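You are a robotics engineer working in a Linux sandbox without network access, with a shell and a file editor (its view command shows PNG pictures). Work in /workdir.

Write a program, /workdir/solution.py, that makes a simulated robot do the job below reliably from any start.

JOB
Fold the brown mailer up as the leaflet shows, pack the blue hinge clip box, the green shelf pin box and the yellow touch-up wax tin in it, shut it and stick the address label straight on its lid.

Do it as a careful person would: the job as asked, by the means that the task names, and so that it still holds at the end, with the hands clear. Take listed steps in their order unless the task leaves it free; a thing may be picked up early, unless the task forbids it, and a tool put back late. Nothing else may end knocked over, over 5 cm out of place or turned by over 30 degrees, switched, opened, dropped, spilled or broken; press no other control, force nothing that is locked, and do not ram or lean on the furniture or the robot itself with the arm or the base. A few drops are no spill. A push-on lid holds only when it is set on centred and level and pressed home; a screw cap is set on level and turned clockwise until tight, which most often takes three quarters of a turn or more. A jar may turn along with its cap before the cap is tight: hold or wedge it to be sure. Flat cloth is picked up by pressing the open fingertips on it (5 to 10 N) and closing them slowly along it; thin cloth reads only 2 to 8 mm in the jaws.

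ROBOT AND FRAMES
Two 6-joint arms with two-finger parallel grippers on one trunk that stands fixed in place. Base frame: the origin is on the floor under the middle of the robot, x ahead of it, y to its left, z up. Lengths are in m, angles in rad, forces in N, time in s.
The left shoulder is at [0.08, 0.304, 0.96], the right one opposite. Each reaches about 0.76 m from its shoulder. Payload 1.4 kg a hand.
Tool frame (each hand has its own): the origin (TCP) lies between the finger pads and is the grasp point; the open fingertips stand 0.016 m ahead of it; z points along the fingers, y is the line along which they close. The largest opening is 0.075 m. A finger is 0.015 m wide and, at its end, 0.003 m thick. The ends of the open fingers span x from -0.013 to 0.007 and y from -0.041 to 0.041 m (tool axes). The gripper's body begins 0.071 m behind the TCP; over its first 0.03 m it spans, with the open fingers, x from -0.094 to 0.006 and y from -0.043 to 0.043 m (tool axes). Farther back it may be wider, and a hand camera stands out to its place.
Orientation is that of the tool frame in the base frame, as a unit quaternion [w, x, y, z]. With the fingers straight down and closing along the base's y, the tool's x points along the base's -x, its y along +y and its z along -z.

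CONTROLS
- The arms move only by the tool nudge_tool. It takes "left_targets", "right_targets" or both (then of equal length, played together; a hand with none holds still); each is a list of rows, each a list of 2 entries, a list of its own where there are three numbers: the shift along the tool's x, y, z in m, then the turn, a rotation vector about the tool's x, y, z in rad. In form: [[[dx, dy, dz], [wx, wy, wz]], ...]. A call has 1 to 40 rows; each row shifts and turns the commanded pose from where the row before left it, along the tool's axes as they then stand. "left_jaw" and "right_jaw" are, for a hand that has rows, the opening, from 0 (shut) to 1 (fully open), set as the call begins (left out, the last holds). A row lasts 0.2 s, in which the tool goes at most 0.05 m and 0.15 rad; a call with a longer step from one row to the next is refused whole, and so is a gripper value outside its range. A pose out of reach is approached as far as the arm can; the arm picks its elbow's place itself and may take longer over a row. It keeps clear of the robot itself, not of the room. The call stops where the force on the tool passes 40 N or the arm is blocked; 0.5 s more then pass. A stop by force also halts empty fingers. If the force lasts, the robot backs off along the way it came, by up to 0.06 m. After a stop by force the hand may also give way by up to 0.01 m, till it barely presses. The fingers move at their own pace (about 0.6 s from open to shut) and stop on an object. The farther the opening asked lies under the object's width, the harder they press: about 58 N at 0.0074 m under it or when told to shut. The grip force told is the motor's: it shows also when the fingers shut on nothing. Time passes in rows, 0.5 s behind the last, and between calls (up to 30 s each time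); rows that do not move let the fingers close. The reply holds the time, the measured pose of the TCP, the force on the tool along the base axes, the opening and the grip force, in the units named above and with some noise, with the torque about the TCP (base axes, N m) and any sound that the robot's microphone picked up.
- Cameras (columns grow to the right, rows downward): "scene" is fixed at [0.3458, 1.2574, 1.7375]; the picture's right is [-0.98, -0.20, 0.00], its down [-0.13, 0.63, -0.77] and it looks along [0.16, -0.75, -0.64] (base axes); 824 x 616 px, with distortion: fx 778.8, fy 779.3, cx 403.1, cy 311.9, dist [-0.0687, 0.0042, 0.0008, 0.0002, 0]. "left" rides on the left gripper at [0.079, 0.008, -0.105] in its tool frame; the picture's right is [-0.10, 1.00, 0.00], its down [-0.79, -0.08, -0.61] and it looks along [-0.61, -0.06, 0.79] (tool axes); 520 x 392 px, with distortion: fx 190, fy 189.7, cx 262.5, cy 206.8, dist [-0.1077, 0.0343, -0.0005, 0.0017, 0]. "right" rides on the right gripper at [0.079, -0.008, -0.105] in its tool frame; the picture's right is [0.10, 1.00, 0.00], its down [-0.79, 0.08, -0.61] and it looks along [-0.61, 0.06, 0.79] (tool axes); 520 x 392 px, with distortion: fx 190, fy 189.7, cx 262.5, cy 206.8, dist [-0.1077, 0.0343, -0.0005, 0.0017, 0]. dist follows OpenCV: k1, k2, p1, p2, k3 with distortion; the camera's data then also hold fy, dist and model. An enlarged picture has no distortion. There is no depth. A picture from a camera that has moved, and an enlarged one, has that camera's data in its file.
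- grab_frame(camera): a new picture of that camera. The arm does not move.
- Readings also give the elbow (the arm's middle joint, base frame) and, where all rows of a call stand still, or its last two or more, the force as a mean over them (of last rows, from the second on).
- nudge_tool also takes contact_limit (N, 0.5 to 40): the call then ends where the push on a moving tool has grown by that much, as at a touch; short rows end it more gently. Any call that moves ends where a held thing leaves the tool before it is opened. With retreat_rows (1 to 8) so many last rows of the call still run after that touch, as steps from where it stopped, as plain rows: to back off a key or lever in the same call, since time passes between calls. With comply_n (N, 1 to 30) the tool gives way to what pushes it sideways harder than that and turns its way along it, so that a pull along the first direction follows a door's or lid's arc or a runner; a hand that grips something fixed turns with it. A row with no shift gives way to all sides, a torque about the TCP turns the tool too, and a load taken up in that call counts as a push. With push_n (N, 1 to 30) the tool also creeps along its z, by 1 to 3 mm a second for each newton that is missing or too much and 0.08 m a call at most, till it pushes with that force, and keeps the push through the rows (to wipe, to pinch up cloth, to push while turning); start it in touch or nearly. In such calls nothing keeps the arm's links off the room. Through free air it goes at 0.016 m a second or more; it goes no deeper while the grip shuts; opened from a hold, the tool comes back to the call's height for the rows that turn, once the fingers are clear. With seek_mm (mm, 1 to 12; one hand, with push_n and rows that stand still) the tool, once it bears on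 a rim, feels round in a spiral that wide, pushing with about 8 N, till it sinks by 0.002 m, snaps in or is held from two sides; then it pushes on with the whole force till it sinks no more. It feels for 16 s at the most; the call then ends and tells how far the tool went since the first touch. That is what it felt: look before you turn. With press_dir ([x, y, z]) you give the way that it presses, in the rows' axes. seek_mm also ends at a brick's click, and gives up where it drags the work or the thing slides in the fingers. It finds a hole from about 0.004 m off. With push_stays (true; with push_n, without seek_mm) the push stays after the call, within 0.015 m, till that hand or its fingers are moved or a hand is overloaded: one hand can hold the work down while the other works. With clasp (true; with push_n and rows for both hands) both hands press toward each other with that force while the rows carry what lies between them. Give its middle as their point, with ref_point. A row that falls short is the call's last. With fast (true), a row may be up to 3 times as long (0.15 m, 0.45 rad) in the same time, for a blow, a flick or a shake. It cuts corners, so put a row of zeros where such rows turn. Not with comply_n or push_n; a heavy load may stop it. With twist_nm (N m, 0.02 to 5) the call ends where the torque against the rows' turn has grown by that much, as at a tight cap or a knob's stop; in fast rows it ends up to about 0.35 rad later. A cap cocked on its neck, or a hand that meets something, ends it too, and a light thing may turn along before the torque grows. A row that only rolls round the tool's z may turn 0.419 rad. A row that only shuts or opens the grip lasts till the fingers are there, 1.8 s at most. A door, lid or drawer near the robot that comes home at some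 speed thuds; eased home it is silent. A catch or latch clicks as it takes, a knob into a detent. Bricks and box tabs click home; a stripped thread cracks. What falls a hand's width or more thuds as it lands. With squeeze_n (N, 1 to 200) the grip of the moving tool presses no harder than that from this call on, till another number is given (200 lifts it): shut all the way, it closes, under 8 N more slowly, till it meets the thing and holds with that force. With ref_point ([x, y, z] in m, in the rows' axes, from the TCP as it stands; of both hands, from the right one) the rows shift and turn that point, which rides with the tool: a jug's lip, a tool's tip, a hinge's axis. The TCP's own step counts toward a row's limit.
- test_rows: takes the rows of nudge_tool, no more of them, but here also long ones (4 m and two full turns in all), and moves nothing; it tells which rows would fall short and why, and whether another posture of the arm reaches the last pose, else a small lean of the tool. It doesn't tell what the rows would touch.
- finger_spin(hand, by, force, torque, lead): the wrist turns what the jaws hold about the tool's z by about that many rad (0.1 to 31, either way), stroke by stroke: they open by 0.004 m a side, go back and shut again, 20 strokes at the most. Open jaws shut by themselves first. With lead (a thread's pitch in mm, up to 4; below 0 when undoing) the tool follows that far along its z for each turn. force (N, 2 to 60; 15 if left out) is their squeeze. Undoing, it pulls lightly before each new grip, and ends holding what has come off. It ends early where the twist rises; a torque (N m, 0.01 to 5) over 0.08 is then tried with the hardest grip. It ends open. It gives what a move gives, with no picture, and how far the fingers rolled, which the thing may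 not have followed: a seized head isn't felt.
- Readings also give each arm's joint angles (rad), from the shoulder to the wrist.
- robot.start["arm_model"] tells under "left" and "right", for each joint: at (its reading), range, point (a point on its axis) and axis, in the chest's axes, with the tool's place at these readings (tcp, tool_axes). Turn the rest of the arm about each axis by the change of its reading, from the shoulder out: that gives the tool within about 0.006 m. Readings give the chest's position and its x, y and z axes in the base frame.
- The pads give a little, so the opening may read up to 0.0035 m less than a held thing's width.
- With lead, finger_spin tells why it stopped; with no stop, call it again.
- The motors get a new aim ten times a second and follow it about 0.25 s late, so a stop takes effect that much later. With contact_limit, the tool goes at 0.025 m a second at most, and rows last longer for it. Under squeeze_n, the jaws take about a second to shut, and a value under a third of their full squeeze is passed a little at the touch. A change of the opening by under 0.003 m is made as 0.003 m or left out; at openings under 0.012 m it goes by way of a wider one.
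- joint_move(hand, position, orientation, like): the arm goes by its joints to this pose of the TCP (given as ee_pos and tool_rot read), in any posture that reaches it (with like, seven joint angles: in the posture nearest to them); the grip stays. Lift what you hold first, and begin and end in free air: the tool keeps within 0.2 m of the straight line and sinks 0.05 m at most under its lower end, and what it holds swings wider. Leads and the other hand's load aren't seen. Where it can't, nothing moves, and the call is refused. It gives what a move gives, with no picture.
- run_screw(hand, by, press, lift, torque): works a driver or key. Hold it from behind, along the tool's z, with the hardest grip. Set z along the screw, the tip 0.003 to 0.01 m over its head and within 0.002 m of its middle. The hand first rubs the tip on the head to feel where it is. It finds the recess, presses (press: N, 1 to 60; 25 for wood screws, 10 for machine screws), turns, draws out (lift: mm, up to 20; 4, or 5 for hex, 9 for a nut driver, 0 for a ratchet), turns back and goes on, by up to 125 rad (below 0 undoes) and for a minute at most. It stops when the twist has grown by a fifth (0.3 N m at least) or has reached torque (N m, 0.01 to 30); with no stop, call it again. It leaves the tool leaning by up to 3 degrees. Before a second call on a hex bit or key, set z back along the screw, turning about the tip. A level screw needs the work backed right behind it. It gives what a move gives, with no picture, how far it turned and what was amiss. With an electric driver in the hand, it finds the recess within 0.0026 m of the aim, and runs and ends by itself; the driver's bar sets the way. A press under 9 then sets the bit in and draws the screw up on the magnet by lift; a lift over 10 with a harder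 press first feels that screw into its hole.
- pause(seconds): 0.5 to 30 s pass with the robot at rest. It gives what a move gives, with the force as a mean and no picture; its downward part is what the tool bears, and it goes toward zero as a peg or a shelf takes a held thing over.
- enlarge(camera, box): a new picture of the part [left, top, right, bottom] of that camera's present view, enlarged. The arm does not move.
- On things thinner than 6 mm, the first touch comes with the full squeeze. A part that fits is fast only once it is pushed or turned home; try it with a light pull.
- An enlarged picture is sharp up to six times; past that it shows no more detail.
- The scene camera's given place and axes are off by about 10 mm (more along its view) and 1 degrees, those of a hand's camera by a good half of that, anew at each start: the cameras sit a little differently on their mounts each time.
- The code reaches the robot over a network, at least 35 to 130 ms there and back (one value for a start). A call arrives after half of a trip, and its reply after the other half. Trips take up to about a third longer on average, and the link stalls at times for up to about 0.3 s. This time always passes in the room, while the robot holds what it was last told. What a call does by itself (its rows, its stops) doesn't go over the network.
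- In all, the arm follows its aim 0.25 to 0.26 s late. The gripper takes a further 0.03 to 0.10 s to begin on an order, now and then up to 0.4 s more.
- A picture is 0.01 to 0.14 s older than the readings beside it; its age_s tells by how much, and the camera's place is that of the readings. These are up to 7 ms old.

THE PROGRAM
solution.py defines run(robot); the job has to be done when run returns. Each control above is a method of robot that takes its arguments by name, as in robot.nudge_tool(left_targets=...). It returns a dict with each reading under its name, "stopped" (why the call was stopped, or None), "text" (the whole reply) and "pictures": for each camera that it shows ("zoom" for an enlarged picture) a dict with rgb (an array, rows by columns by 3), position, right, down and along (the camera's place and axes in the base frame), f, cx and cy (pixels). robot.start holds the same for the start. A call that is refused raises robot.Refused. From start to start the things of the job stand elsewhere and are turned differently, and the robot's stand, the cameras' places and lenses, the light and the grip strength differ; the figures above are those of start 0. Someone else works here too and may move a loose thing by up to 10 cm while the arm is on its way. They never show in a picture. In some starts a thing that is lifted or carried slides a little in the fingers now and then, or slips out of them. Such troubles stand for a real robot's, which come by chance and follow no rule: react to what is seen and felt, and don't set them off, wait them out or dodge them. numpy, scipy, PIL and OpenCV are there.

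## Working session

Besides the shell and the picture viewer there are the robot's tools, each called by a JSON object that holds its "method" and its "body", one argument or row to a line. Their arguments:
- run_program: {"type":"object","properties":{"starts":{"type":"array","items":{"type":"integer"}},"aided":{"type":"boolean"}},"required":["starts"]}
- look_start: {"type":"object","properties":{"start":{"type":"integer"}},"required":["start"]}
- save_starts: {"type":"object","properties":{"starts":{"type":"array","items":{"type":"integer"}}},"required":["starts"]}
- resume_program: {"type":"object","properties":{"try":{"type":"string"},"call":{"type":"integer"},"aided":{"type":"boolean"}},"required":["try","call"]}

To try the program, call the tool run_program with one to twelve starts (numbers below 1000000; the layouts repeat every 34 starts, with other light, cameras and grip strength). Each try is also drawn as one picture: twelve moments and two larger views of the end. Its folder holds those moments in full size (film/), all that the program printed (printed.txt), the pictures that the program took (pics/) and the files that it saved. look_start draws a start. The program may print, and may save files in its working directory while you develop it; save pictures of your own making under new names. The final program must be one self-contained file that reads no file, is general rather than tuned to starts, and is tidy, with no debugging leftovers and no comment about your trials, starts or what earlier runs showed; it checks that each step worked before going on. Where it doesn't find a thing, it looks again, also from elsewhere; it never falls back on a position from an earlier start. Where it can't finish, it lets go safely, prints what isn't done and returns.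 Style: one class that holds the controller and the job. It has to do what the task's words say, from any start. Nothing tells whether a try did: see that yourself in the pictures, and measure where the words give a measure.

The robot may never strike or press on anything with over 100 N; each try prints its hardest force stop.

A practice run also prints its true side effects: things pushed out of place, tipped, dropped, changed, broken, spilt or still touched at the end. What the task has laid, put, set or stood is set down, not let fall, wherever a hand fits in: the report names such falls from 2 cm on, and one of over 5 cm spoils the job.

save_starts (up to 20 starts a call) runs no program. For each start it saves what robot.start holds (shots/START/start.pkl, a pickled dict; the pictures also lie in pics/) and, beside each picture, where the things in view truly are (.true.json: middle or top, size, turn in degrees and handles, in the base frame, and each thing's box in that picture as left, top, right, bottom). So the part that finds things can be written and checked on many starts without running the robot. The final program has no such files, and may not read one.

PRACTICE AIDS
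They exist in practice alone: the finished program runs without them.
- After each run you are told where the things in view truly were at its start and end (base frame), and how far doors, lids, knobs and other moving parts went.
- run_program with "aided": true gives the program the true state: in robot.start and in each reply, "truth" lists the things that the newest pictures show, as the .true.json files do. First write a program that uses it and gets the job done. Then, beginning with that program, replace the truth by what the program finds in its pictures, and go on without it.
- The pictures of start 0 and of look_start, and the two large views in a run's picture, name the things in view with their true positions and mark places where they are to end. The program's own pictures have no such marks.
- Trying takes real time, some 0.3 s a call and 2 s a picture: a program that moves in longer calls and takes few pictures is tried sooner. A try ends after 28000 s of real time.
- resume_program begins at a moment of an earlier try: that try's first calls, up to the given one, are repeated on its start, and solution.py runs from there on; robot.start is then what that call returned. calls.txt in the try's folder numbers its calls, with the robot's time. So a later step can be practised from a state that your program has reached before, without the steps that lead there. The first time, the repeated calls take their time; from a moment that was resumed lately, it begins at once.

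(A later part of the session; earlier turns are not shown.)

```bash
cd /workdir && ls && wc -l src/* && cat mk && cat e2.py
```

```text
__pycache__
clr.py
dv.py
dv2.py
dv3.py
e1.py
e2.py
e3.py
geo.py
last
lay.py
lay2.py
lib.py
mk
mont.py
old
pics
runs
shots
solution.py
src
start0
t1.py
t2.py
t3.py
t4.py
t5.py
t6.py
t7.py
t8.py
v
vis.py
  140 src/a_base.py
  116 src/b_mailer.py
  174 src/c_vision.py
  266 src/d_control.py
  147 src/e_fold.py
   62 src/z_dev.py
  905 total
#!/usr/bin/env python3
# ./mk exp.py [RUNNUMBER CHECKPOINT]
import sys,glob,pickle,base64,zlib,py_compile
src=''.join(open(f).read() for f in sorted(glob.glob('/workdir/src/[a-x]_*.py')))+open('/workdir/src/z_dev.py').read()
ck=None
if len(sys.argv)>2:
    d=glob.glob(f'/workdir/runs/{int(sys.argv[2]):03d}_*')[0]; f=glob.glob(f'{d}/**/ck_{sys.argv[3]}.pkl',recursive=True)[0]; b=open(f,'rb').read()
    ck=base64.b64encode(zlib.compress(b)).decode(); print('resume',d.split('/')[-1],'call',pickle.loads(b)['n'])
open('/workdir/solution.py','w').write(src+f'CK={ck!r}\n'+open(sys.argv[1]).read()); py_compile.compile('/workdir/solution.py',doraise=True)
def run(robot):
    d=make(robot)
    d.fork_wall('back wall',(-0.01,-0.03,80,46,80),((0,42,0),(45,36,10),(72,18,28),(92,0,32),(98,-12,32))); d.checkpoint('bfork')
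    d.push_wall('back wall'); 
    d.go({'right':d.raised('right',0.03)+[d.lookout('right')]},still=1); d.track({'back wall':10,'lid':15}); d.checkpoint('back')
```

```bash
cd /workdir && cat src/a_base.py src/b_mailer.py src/c_vision.py
```

```text
"""Folds a roll-end mailer from its flat blank, packs three things in it, shuts it and labels it.

The box frame lies on the bench under the middle of the mailer's base: X to the right seen from the front wall,
Y toward the lid, Z up. Lengths are in m, forces in N, fold angles and headings in degrees.
"""
from types import SimpleNamespace

import cv2
import numpy as np
from scipy.optimize import least_squares
from scipy.spatial.transform import Rotation

HANDS = ('left', 'right')
SIDE = {'left': -1, 'right': 1}
OTHER = {'left': 'right', 'right': 'left'}
BENCH = 0.74
CARD = 0.003
TIP = np.array([-0.001, 0, 0.016])
JOINTS = [0, 1, 3, 4, 5, 6]
STIFFNESS = np.array([80, 80, 80, 10, 10, 10.0])
FLEX = np.array([3.3, 0.4, 1.8, 6, 5.5, 6]) * 1e-3
FRICTION_LAG = np.array([4, 13, 7, 6, 7, 7]) * 1e-3
STRAIGHTEST = 0.7
UP = np.array([0, 0, 1.0])


# ---------------------------------------------------------------- poses

def unit(v):
    v = np.asarray(v, float)
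    return v / np.linalg.norm(v)


def cos_sin(deg):
    return np.cos(np.radians(deg)), np.sin(np.radians(deg))


def rexp(w):
    return cv2.Rodrigues(np.asarray(w, float).reshape(3, 1))[0]


def rlog(R):
    return Rotation.from_matrix(R).as_rotvec()


def turn_z(deg):
    return rexp([0, 0, np.radians(deg)])


def pose(R=np.eye(3), p=(0, 0, 0)):
    M = np.eye(4)
    M[:3, :3], M[:3, 3] = R, p
    return M


def on_bench(x, y, heading):
    return pose(turn_z(heading), [x, y, BENCH])


def heading_of(M):
    return np.degrees(np.arctan2(M[1, 0], M[0, 0]))


def wrap(deg, period=360):
    return (deg + period / 2) % period - period / 2


def inverse(M):
    return pose(M[:3, :3].T, -M[:3, :3].T @ M[:3, 3])


def apply(M, points):
    return np.asarray(points, float) @ M[:3, :3].T + M[:3, 3]


def nearest_rotation(A):
    U, _, V = np.linalg.svd(A)
    return U @ V


def axes(z, x):
    """The rotation with this z axis whose x axis is nearest to x."""
    z = unit(z)
    x = unit(np.asarray(x, float) - z * np.dot(x, z))
    return np.column_stack([x, np.cross(z, x), z])


def lean(toward, tilt):
    """A direction that points down and leans by tilt toward the given heading."""
    (ca, sa), (ct, st) = cos_sin(toward), cos_sin(tilt)
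    return np.array([st * ca, st * sa, -ct])


def tip_at(p, R, point=TIP):
    return pose(R, np.asarray(p, float) - R @ point)


def between(A, B, s):
    R = A[:3, :3] @ rexp(s * rlog(A[:3, :3].T @ B[:3, :3]))
    return tip_at((1 - s) * apply(A, TIP) + s * apply(B, TIP), R)


def gap(A, B):
    """How far the fingertip goes and the tool turns from one pose to the other."""
    return np.linalg.norm(apply(A, TIP) - apply(B, TIP)), np.linalg.norm(rlog(A[:3, :3].T @ B[:3, :3]))


# ---------------------------------------------------------------- arm model

def arm_model(data, chest):
    return SimpleNamespace(
        at=np.array(data['at'])[JOINTS], limits=np.array(data['range'])[JOINTS],
        points=np.array(data['point'])[JOINTS] + chest, axes=np.array([unit(data['axis'][j]) for j in JOINTS]),
        tool=pose(nearest_rotation(np.array(data['tool_axes']).T), np.array(data['tcp']) + chest))


def forward(model, q):
    """The tool's pose, its Jacobian and the joints' places."""
    G, places, directions = np.eye(4), np.zeros((6, 3)), np.zeros((6, 3))
    for i in range(6):
        places[i], directions[i] = G[:3, :3] @ model.points[i] + G[:3, 3], G[:3, :3] @ model.axes[i]
        R = rexp(model.axes[i] * (q[i] - model.at[i]))
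        G = G @ pose(R, model.points[i] - R @ model.points[i])
    M = G @ model.tool
    return M, np.vstack([np.cross(directions, M[:3, 3] - places).T, directions.T]), places


def solve_joints(model, M, q, margin=0.0):
    """Joint angles near q for the pose M, and the error that is left."""
    for _ in range(40):
        F, J, _ = forward(model, q)
        e = np.r_[M[:3, 3] - F[:3, 3], 0.2 * rlog(M[:3, :3] @ F[:3, :3].T)]
        if np.abs(e).max() < 1e-4:
            break
        J[3:] *= 0.2
        d = np.linalg.solve(J.T @ J + 1e-4 * np.eye(6), J.T @ e)
        q = np.clip(q + d * min(1, 0.5 / np.abs(d).max()), model.limits[:, 0] + margin, model.limits[:, 1] - margin)
    return q, np.linalg.norm(e)


# ---------------------------------------------------------------- the mailer

WALL_Y, EAR_X, OUTER_X, TOP_X, INNER_X, RIM_X = 0.0555, 0.0947, 0.0982, 0.1574, 0.1642, 0.221
LID_Y, WING_X, TUCK_Y = 0.1145, 0.087, 0.222
WALL_HEIGHT = 0.061


def mirrored(outline):
    return [(-x, y) for x, y in outline][::-1]


def rounded(cx, cy, r, first, last, n):
    return [(cx + r * np.cos(a), cy + r * np.sin(a)) for a in np.radians(np.linspace(first, last, n))]


def cut_panels():
    """Each panel's parent, a point on its crease, the crease's axis and its outline in the flat blank."""
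    def both(half):
        return half + mirrored(half)
    table = {
        'base': (None, None, None, both([(OUTER_X, -WALL_Y), (OUTER_X, WALL_Y)])),
        'front wall': ('base', (0, -WALL_Y), (-1, 0),
                       both(rounded(0, -0.114, 0.0105, 70, 0, 3) + [(EAR_X, -0.114), (EAR_X, -WALL_Y)])),
        'back wall': ('base', (0, WALL_Y), (1, 0), both([(EAR_X, WALL_Y), (EAR_X, LID_Y)])),
        'lid': ('back wall', (0, LID_Y), (1, 0), both([(WING_X, LID_Y), (WING_X, TUCK_Y)])),
        'tuck flap': ('lid', (0, TUCK_Y), (1, 0), both([(0.0825, TUCK_Y)] + rounded(0.0585, 0.252, 0.024, 0, 90, 5)))}
    ear = [(EAR_X, 0.0587), (0.147, 0.0587), (0.147, 0.097), (0.124, 0.111), (EAR_X, 0.1125)]
    wing = [(WING_X, 0.117), (0.1, 0.121), (0.115, 0.133), (0.128, 0.149), (0.137, 0.162), (0.137, 0.198),
            (WING_X, 0.216)]
    for hand, s in SIDE.items():
        for name, parent, x, outline in (
                ('front ear', 'front wall', EAR_X, [(x, -y) for x, y in ear][::-1]),
                ('back ear', 'back wall', EAR_X, ear),
                ('outer wall', 'base', OUTER_X, [(OUTER_X, -0.057), (TOP_X, -0.057), (TOP_X, 0.057), (OUTER_X, 0.057)]),
                ('wall top', f'{hand} outer wall', TOP_X,
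                 [(TOP_X, -0.055), (INNER_X, -0.055), (INNER_X, 0.055), (TOP_X, 0.055)]),
                ('inner wall', f'{hand} wall top', INNER_X,
                 [(INNER_X, -0.0535), (RIM_X, -0.05), (RIM_X, 0.05), (INNER_X, 0.0535)]),
                ('wing', 'lid', WING_X, wing)):
            table[f'{hand} {name}'] = (parent, (s * x, 0), (0, -s), outline if s > 0 else mirrored(outline))
    return {name: SimpleNamespace(parent=row[0], point=row[1], axis=row[2], outline=row[3])
            for name, row in table.items()}


PANELS = cut_panels()
NAMES = list(PANELS)
CUT, CREASE, SLOT, SLIT, FOLD = range(5)


def carried_by(name):
    return [] if name == 'base' else carried_by(PANELS[name].parent) + [name]


def panel_frames(angles):
    """Where each panel's part of the flat blank lies in the box frame at these fold angles."""
    frames = {'base': np.eye(4)}
    for name in NAMES[1:]:
        panel = PANELS[name]
        R, p = rexp(np.radians(angles.get(name, 0)) * np.array([*panel.axis, 0])), np.array([*panel.point, CARD / 2])
        frames[name] = frames[panel.parent] @ pose(R, p - R @ p)
    return frames


def rim_pieces(step=0.012):
    """The panels' rims in short pieces: each one's panel, ends, kind and the panel beyond it."""
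    rows = []

    def add(panel, a, b, kind, beyond=-1):
        n = max(1, round(np.linalg.norm(np.subtract(b, a)) / step))
        points = np.linspace(a, b, n + 1)
        rows.extend((panel, *points[i], *points[i + 1], kind, beyond) for i in range(n))

    def on_crease(panel, ends):
        return all(abs((x - panel.point[0]) * panel.axis[1] - (y - panel.point[1]) * panel.axis[0]) < 1e-5
                   for x, y in ends)

    for k, (name, panel) in enumerate(PANELS.items()):
        for ends in zip(panel.outline, panel.outline[1:] + panel.outline[:1]):
            children = [j for j, p in enumerate(PANELS.values()) if p.parent == name and on_crease(p, ends)]
            if panel.parent and on_crease(panel, ends):
                add(k, *ends, CREASE, NAMES.index(panel.parent))
            elif children:
                add(k, *ends, CREASE, children[0])
            elif np.linalg.norm(np.subtract(*ends)) > 0.004:
                add(k, *ends, SLIT if all(abs(x) < 0.158 and 0.056 < abs(y) < 0.059 for x, y in ends) else CUT)
    for sx in (1, -1):
        for sy in (1, -1):
            slot = [(sx * x, sy * y) for x, y in ((0.089, 0.0175), (0.089, 0.041), (0.094, 0.041), (0.094, 0.0175))]
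            slot = slot[::sx * sy]
            for ends in zip(slot, slot[1:] + slot[:1]):
                add(0, *ends, SLOT)
    rows = np.array(rows)
    a, b = rows[:, 1:3], rows[:, 3:5]
    along = (b - a) / np.linalg.norm(b - a, axis=1)[:, None]
    return SimpleNamespace(panel=rows[:, 0].astype(int), a=a, b=b, outward=np.c_[along[:, 1], -along[:, 0]],
                           kind=rows[:, 5].astype(int), beyond=rows[:, 6].astype(int))


RIMS = rim_pieces()
HULLS = [cv2.convexHull(np.float32(p.outline))[:, 0].astype(float) for p in PANELS.values()]
CARRIES = {hinge: np.array([hinge in carried_by(n) for n in NAMES]) for hinge in NAMES[1:]}


def behind_card(points, eye, frames):
    """Which points lie behind a panel, seen from the eye."""
    hidden = np.zeros(len(points), bool)
    for frame, hull in zip(frames, HULLS):
        p, e = (apply(inverse(frame), x) - UP * CARD / 2 for x in (points, eye))
        k = np.nonzero((p[:, 2] * e[2] < 0) & (np.abs(p[:, 2]) > 0.002))[0]
        x = p[k, :2] + (e[:2] - p[k, :2]) * (p[k, 2] / (p[k, 2] - e[2]))[:, None]
        d = np.roll(hull, -1, 0) - hull
        d /= np.linalg.norm(d, axis=1)[:, None]
        hidden[k] |= (d[:, 0] * (x[:, None, 1] - hull[:, 1]) - d[:, 1] * (x[:, None, 0] - hull[:, 0]) > -0.001).all(1)
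    return hidden


# ---------------------------------------------------------------- pictures

def make_view(picture):
    """A picture with its camera, its log brightness, how brown it is and where it shows the dark hands."""
    rgb = picture['rgb']
    told = pose(nearest_rotation(np.column_stack([picture[k] for k in ('right', 'down', 'along')])),
                picture['position'])
    log = np.log(cv2.GaussianBlur(rgb.astype(np.float32), (0, 0), 0.7) + 4)
    bright = log.mean(2)
    brown = cv2.GaussianBlur(log[..., 0] - 0.5 * log[..., 1] - 0.5 * log[..., 2], (0, 0), 0.7)
    level, block = np.percentile(bright, 75), np.ones((7, 7), np.uint8)
    dark = ((bright < level - 0.85) & (brown < np.percentile(brown, 75) - 0.08)) | (bright < level - 1.3)
    dark = cv2.dilate(cv2.morphologyEx(np.uint8(dark), cv2.MORPH_OPEN, block), block)
    return SimpleNamespace(
        rgb=rgb, told=told, prior=told, pose=told, size=np.array(rgb.shape[1::-1]),
        focal=np.array([picture['f'], picture.get('fy', picture['f'])]), centre=np.array([picture['cx'], picture['cy']]),
        dist=np.array(picture.get('dist', np.zeros(5)), float), layers=np.dstack([bright, brown, np.float32(dark)]))


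def project(view, points):
    d = (np.asarray(points, float) - view.pose[:3, 3]) @ view.pose[:3, :3]
    depth = np.maximum(d[..., 2], 1e-3)
    x, y = d[..., 0] / depth, d[..., 1] / depth
    k1, k2, p1, p2, _ = view.dist
    r2 = np.minimum(x * x + y * y, 6)
    g = 1 + k1 * r2 + k2 * r2 * r2
    return np.stack([x * g + 2 * p1 * x * y + p2 * (r2 + 2 * x * x),
                     y * g + p1 * (r2 + 2 * y * y) + 2 * p2 * x * y], -1) * view.focal + view.centre


def in_picture(view, uv, margin=4):
    return ((uv > margin) & (uv < view.size - 1 - margin)).all(-1)


def sample(image, uv, fill=1):
    flat = np.clip(uv, -1e4, 1e4).astype(np.float32).reshape(uv.shape[0], -1, 2)
    out = cv2.remap(image, flat[..., 0], flat[..., 1], cv2.INTER_LINEAR, borderValue=(fill,) * 4)
    return out.reshape(uv.shape[:-1] + image.shape[2:])


def level_grid(x_range, y_range, z, cell):
    """Points of a level plane, rows along x and columns along y."""
    x, y = np.meshgrid(np.arange(*x_range, cell), np.arange(*y_range, cell), indexing='ij')
    return np.dstack([x, y, np.full_like(x, z)])


def blank_candidates(view, count=10, cell=0.005):
    """Poses at which the flat blank's outline lies best on the steps from bench colour to card colour."""
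    grid = level_grid((-0.05, 0.95), (-0.55, 0.65), BENCH, cell)
    layers = sample(view.layers, project(view, grid))
    seen = np.float32(layers[..., 2] < 0.05)
    weight = cv2.GaussianBlur(seen, (0, 0), 1.2)
    brown = cv2.GaussianBlur(layers[..., 1] * seen, (0, 0), 1.2) / (weight + 1e-3)
    slope = np.dstack(np.gradient(brown)) * (weight > 0.6)[..., None]
    slope = cv2.GaussianBlur(slope / np.hypot(np.linalg.norm(slope, axis=2), 0.008)[..., None], (0, 0), 1.2)
    cut = RIMS.kind == CUT
    middle, outward = (RIMS.a + RIMS.b)[cut] / 2, RIMS.outward[cut]
    spectra = [np.fft.rfft2(slope[..., i]) for i in range(2)]
    headings, scores = np.arange(-180, 180, 5), []
    for heading in headings:
        R = turn_z(heading)[:2, :2]
        stamp = np.zeros(slope.shape)
        np.add.at(stamp, tuple((np.round(middle @ R.T / cell).astype(int) % slope.shape[:2]).T), -outward @ R.T)
        scores.append(np.fft.irfft2(sum(spectra[i] * np.conj(np.fft.rfft2(stamp[..., i])) for i in range(2)),
                                    slope.shape[:2]))
    scores = np.array(scores)
    scores[:, (np.abs(grid[..., 0] - 0.43) > 0.27) | (np.abs(grid[..., 1] - 0.06) > 0.36)] = -np.inf
    found = []
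    for _ in range(count):
        k, i, j = np.unravel_index(scores.argmax(), scores.shape)
        found.append(on_bench(*grid[i, j, :2], headings[k]))
        scores[np.abs(wrap(headings - headings[k])) < 8, max(i - 3, 0):i + 4, max(j - 3, 0):j + 4] = -np.inf
    return found


def visible_rims(view, frames):
    """The rim pieces that the view shows: index, ends, kind and on which side of them the card lies."""
    eye, M = view.pose[:3, 3], frames[RIMS.panel]
    to_eye = np.einsum('nji,nj->ni', M[:, :3, :3], eye - M[:, :3, 3])
    to_eye -= np.c_[(RIMS.a + RIMS.b) / 2, np.full(len(M), CARD / 2)]
    from_above, facing = to_eye[:, 2] > 0, (to_eye[:, :2] * RIMS.outward).sum(1) > 0
    bent = (M[:, :3, 2] * frames[RIMS.beyond][:, :3, 2]).sum(1) < np.cos(np.radians(12))
    kind = np.where((RIMS.kind == CREASE) & bent, FOLD, RIMS.kind)
    height = np.where(from_above ^ (facing & (kind == CUT)), CARD, 0)
    a, b = (np.einsum('nij,nj->ni', M[:, :3, :3], np.c_[end, height]) + M[:, :3, 3] for end in (RIMS.a, RIMS.b))
    middle = (a + b) / 2
    k = np.nonzero(in_picture(view, project(view, a)) & in_picture(view, project(view, b))
                   & ((middle - eye) @ view.pose[:3, 2] > 0.03) & ((kind != CREASE) | (RIMS.beyond < RIMS.panel))
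                   & (np.abs(to_eye[:, 2]) > 0.06 * np.linalg.norm(to_eye, axis=1)))[0]
    k = k[~behind_card(middle[k], eye, frames)]
    return k, a[k], b[k], kind[k], np.where(from_above[k], 1, -1)


def edge_strength(view, a, b, kind, side, reach):
    """How much each line across a rim piece looks like that rim, pixel by pixel, and whether it is in the clear."""
    ua, ub = project(view, a), project(view, b)
    length = np.linalg.norm(ub - ua, axis=1)
    normal = (ub - ua)[:, ::-1] * [1, -1] / np.maximum(length, 1e-6)[:, None]
    uv = (ua[:, None, None] + (ub - ua)[:, None, None] * np.linspace(0.1, 0.9, 5)[:, None, None]
          + normal[:, None, None] * np.arange(-reach - 3, reach + 4)[:, None])
    bright, brown, dark = np.moveaxis(sample(view.layers, uv).mean(1), 2, 0)
    step = np.abs(bright[:, 4:-2] - bright[:, 2:-4])
    colour = (brown[:, 4:-2] - brown[:, 2:-4]) * side[:, None]
    groove = (bright[:, 6:] + bright[:, :-6]) / 2 - (bright[:, 2:-4] + bright[:, 3:-3] + bright[:, 4:-2]) / 3

    def level(x):
        return np.maximum(x, 0) / (1 + np.maximum(x, 0))
    kind = kind[:, None]
    strength = np.where(kind == CUT, 0.6 * level(colour / 0.02) + 0.4 * level(step / 0.08),
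                        np.where((kind == CREASE) | (kind == SLIT), level(groove / 0.03), level(step / 0.06)))
    return strength, dark[:, 3:-3] < 0.1, normal, np.clip(length / 6, 0.2, 1.5)


def fit_mailer(views, box, angles, free=None, box_slack=(0.01, 0.05), camera_slack=(0.002, 0.006),
               widths=(12, 9, 6, 4, 3, 2, 1.5, 1.5)):
    """Moves the box, the free creases (name: slack in degrees) and the cameras till the rims lie on the edges seen."""
    free, angles = free or {}, dict(angles)
    first = 3 + len(free)
    slack = np.r_[box_slack[0], box_slack, np.radians(list(free.values())),
                  np.tile(np.repeat(camera_slack, 3), len(views))]
    moved = np.zeros(len(slack))
    result = SimpleNamespace(box=box, angles=angles, score=0, count=0, poses=[v.prior for v in views])
    for view in views:
        view.pose = view.prior
    for width in widths:
        local, reach, parts = panel_frames(angles), int(2.5 * width + 2), []
        frames = np.array([box @ local[n] for n in NAMES])
        for i, view in enumerate(views):
            k, a, b, kind, side = visible_rims(view, frames)
            if len(k) < 3:
                continue
            strength, clear, normal, weight = edge_strength(view, a, b, kind, side, reach)
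            P = (a + b) / 2
            G = np.stack([((project(view, P + e) - project(view, P)) * normal).sum(1) for e in np.eye(3) * 1e-4], 1) * 1e4
            J = np.zeros((len(k), len(slack)))
            J[:, :2], J[:, 2] = G[:, :2], np.cross(P - box[:3, 3], G)[:, 2]
            for c, name in enumerate(free):
                M, panel = box @ local[name], PANELS[name]
                lever = np.cross(P - apply(M, [*panel.point, CARD / 2]), G)
                J[:, 3 + c] = CARRIES[name][RIMS.panel[k]] * (lever @ M[:3, :3] @ [*panel.axis, 0])
            J[:, first + 6 * i:first + 6 * i + 6] = -np.c_[G, np.cross(P - view.pose[:3, 3], G)]
            parts.append((J, strength ** 2 * clear, weight, clear[:, reach], k))
        if not parts:
            return result
        J, strength, weight, clear, k = (np.concatenate(x) for x in zip(*parts))
        offsets, step = np.arange(-reach, reach + 1), np.zeros(len(slack))
        for _ in range(6):
            near = np.exp(-0.5 * ((offsets - (J @ step)[:, None]) / width) ** 2)
            mass = (strength * near).sum(1)
            target = (strength * near * offsets).sum(1) / (mass + 1e-9)
            w = weight * mass / (mass + 0.03 * near.sum(1) + 0.1) / (width ** 2 + 1) / 2
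            information = J.T @ (w[:, None] * J) + np.diag(slack ** -2.0)
            step = np.linalg.solve(information, J.T @ (w * target) - moved / slack ** 2)
        moved += step
        box = pose(rexp(UP * step[2]) @ box[:3, :3], box[:3, 3] + [*step[:2], 0])
        for c, name in enumerate(free):
            angles[name] = angles.get(name, 0) + np.degrees(step[3 + c])
        for view, c in zip(views, step[first:].reshape(-1, 6)):
            view.pose = pose(rexp(c[3:]) @ view.pose[:3, :3], view.pose[:3, 3] + c[:3])
    hit = np.sqrt((strength * (np.abs(offsets - (J @ step)[:, None]) < 1.6)).max(1))
    weight = weight * clear
    result.box, result.poses, result.covariance = box, [v.pose for v in views], np.linalg.inv(information)
    result.score, result.count = (hit * weight).sum() / (weight.sum() + 5), weight.sum()
    result.hit, result.weight, result.panel = hit, weight, RIMS.panel[k]
    return result


def locate_blank(view):
    """The flat blank anywhere in a view whose camera is known only roughly."""
    fits = [fit_mailer([view], box, {}, box_slack=(0.03, 0.15), camera_slack=(0.012, 0.05),
                       widths=(9, 7, 5, 4, 3, 2, 1.5, 1.5)) for box in blank_candidates(view)]
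    return max(fits, key=lambda f: (f.score - 0.3) * f.count)
```

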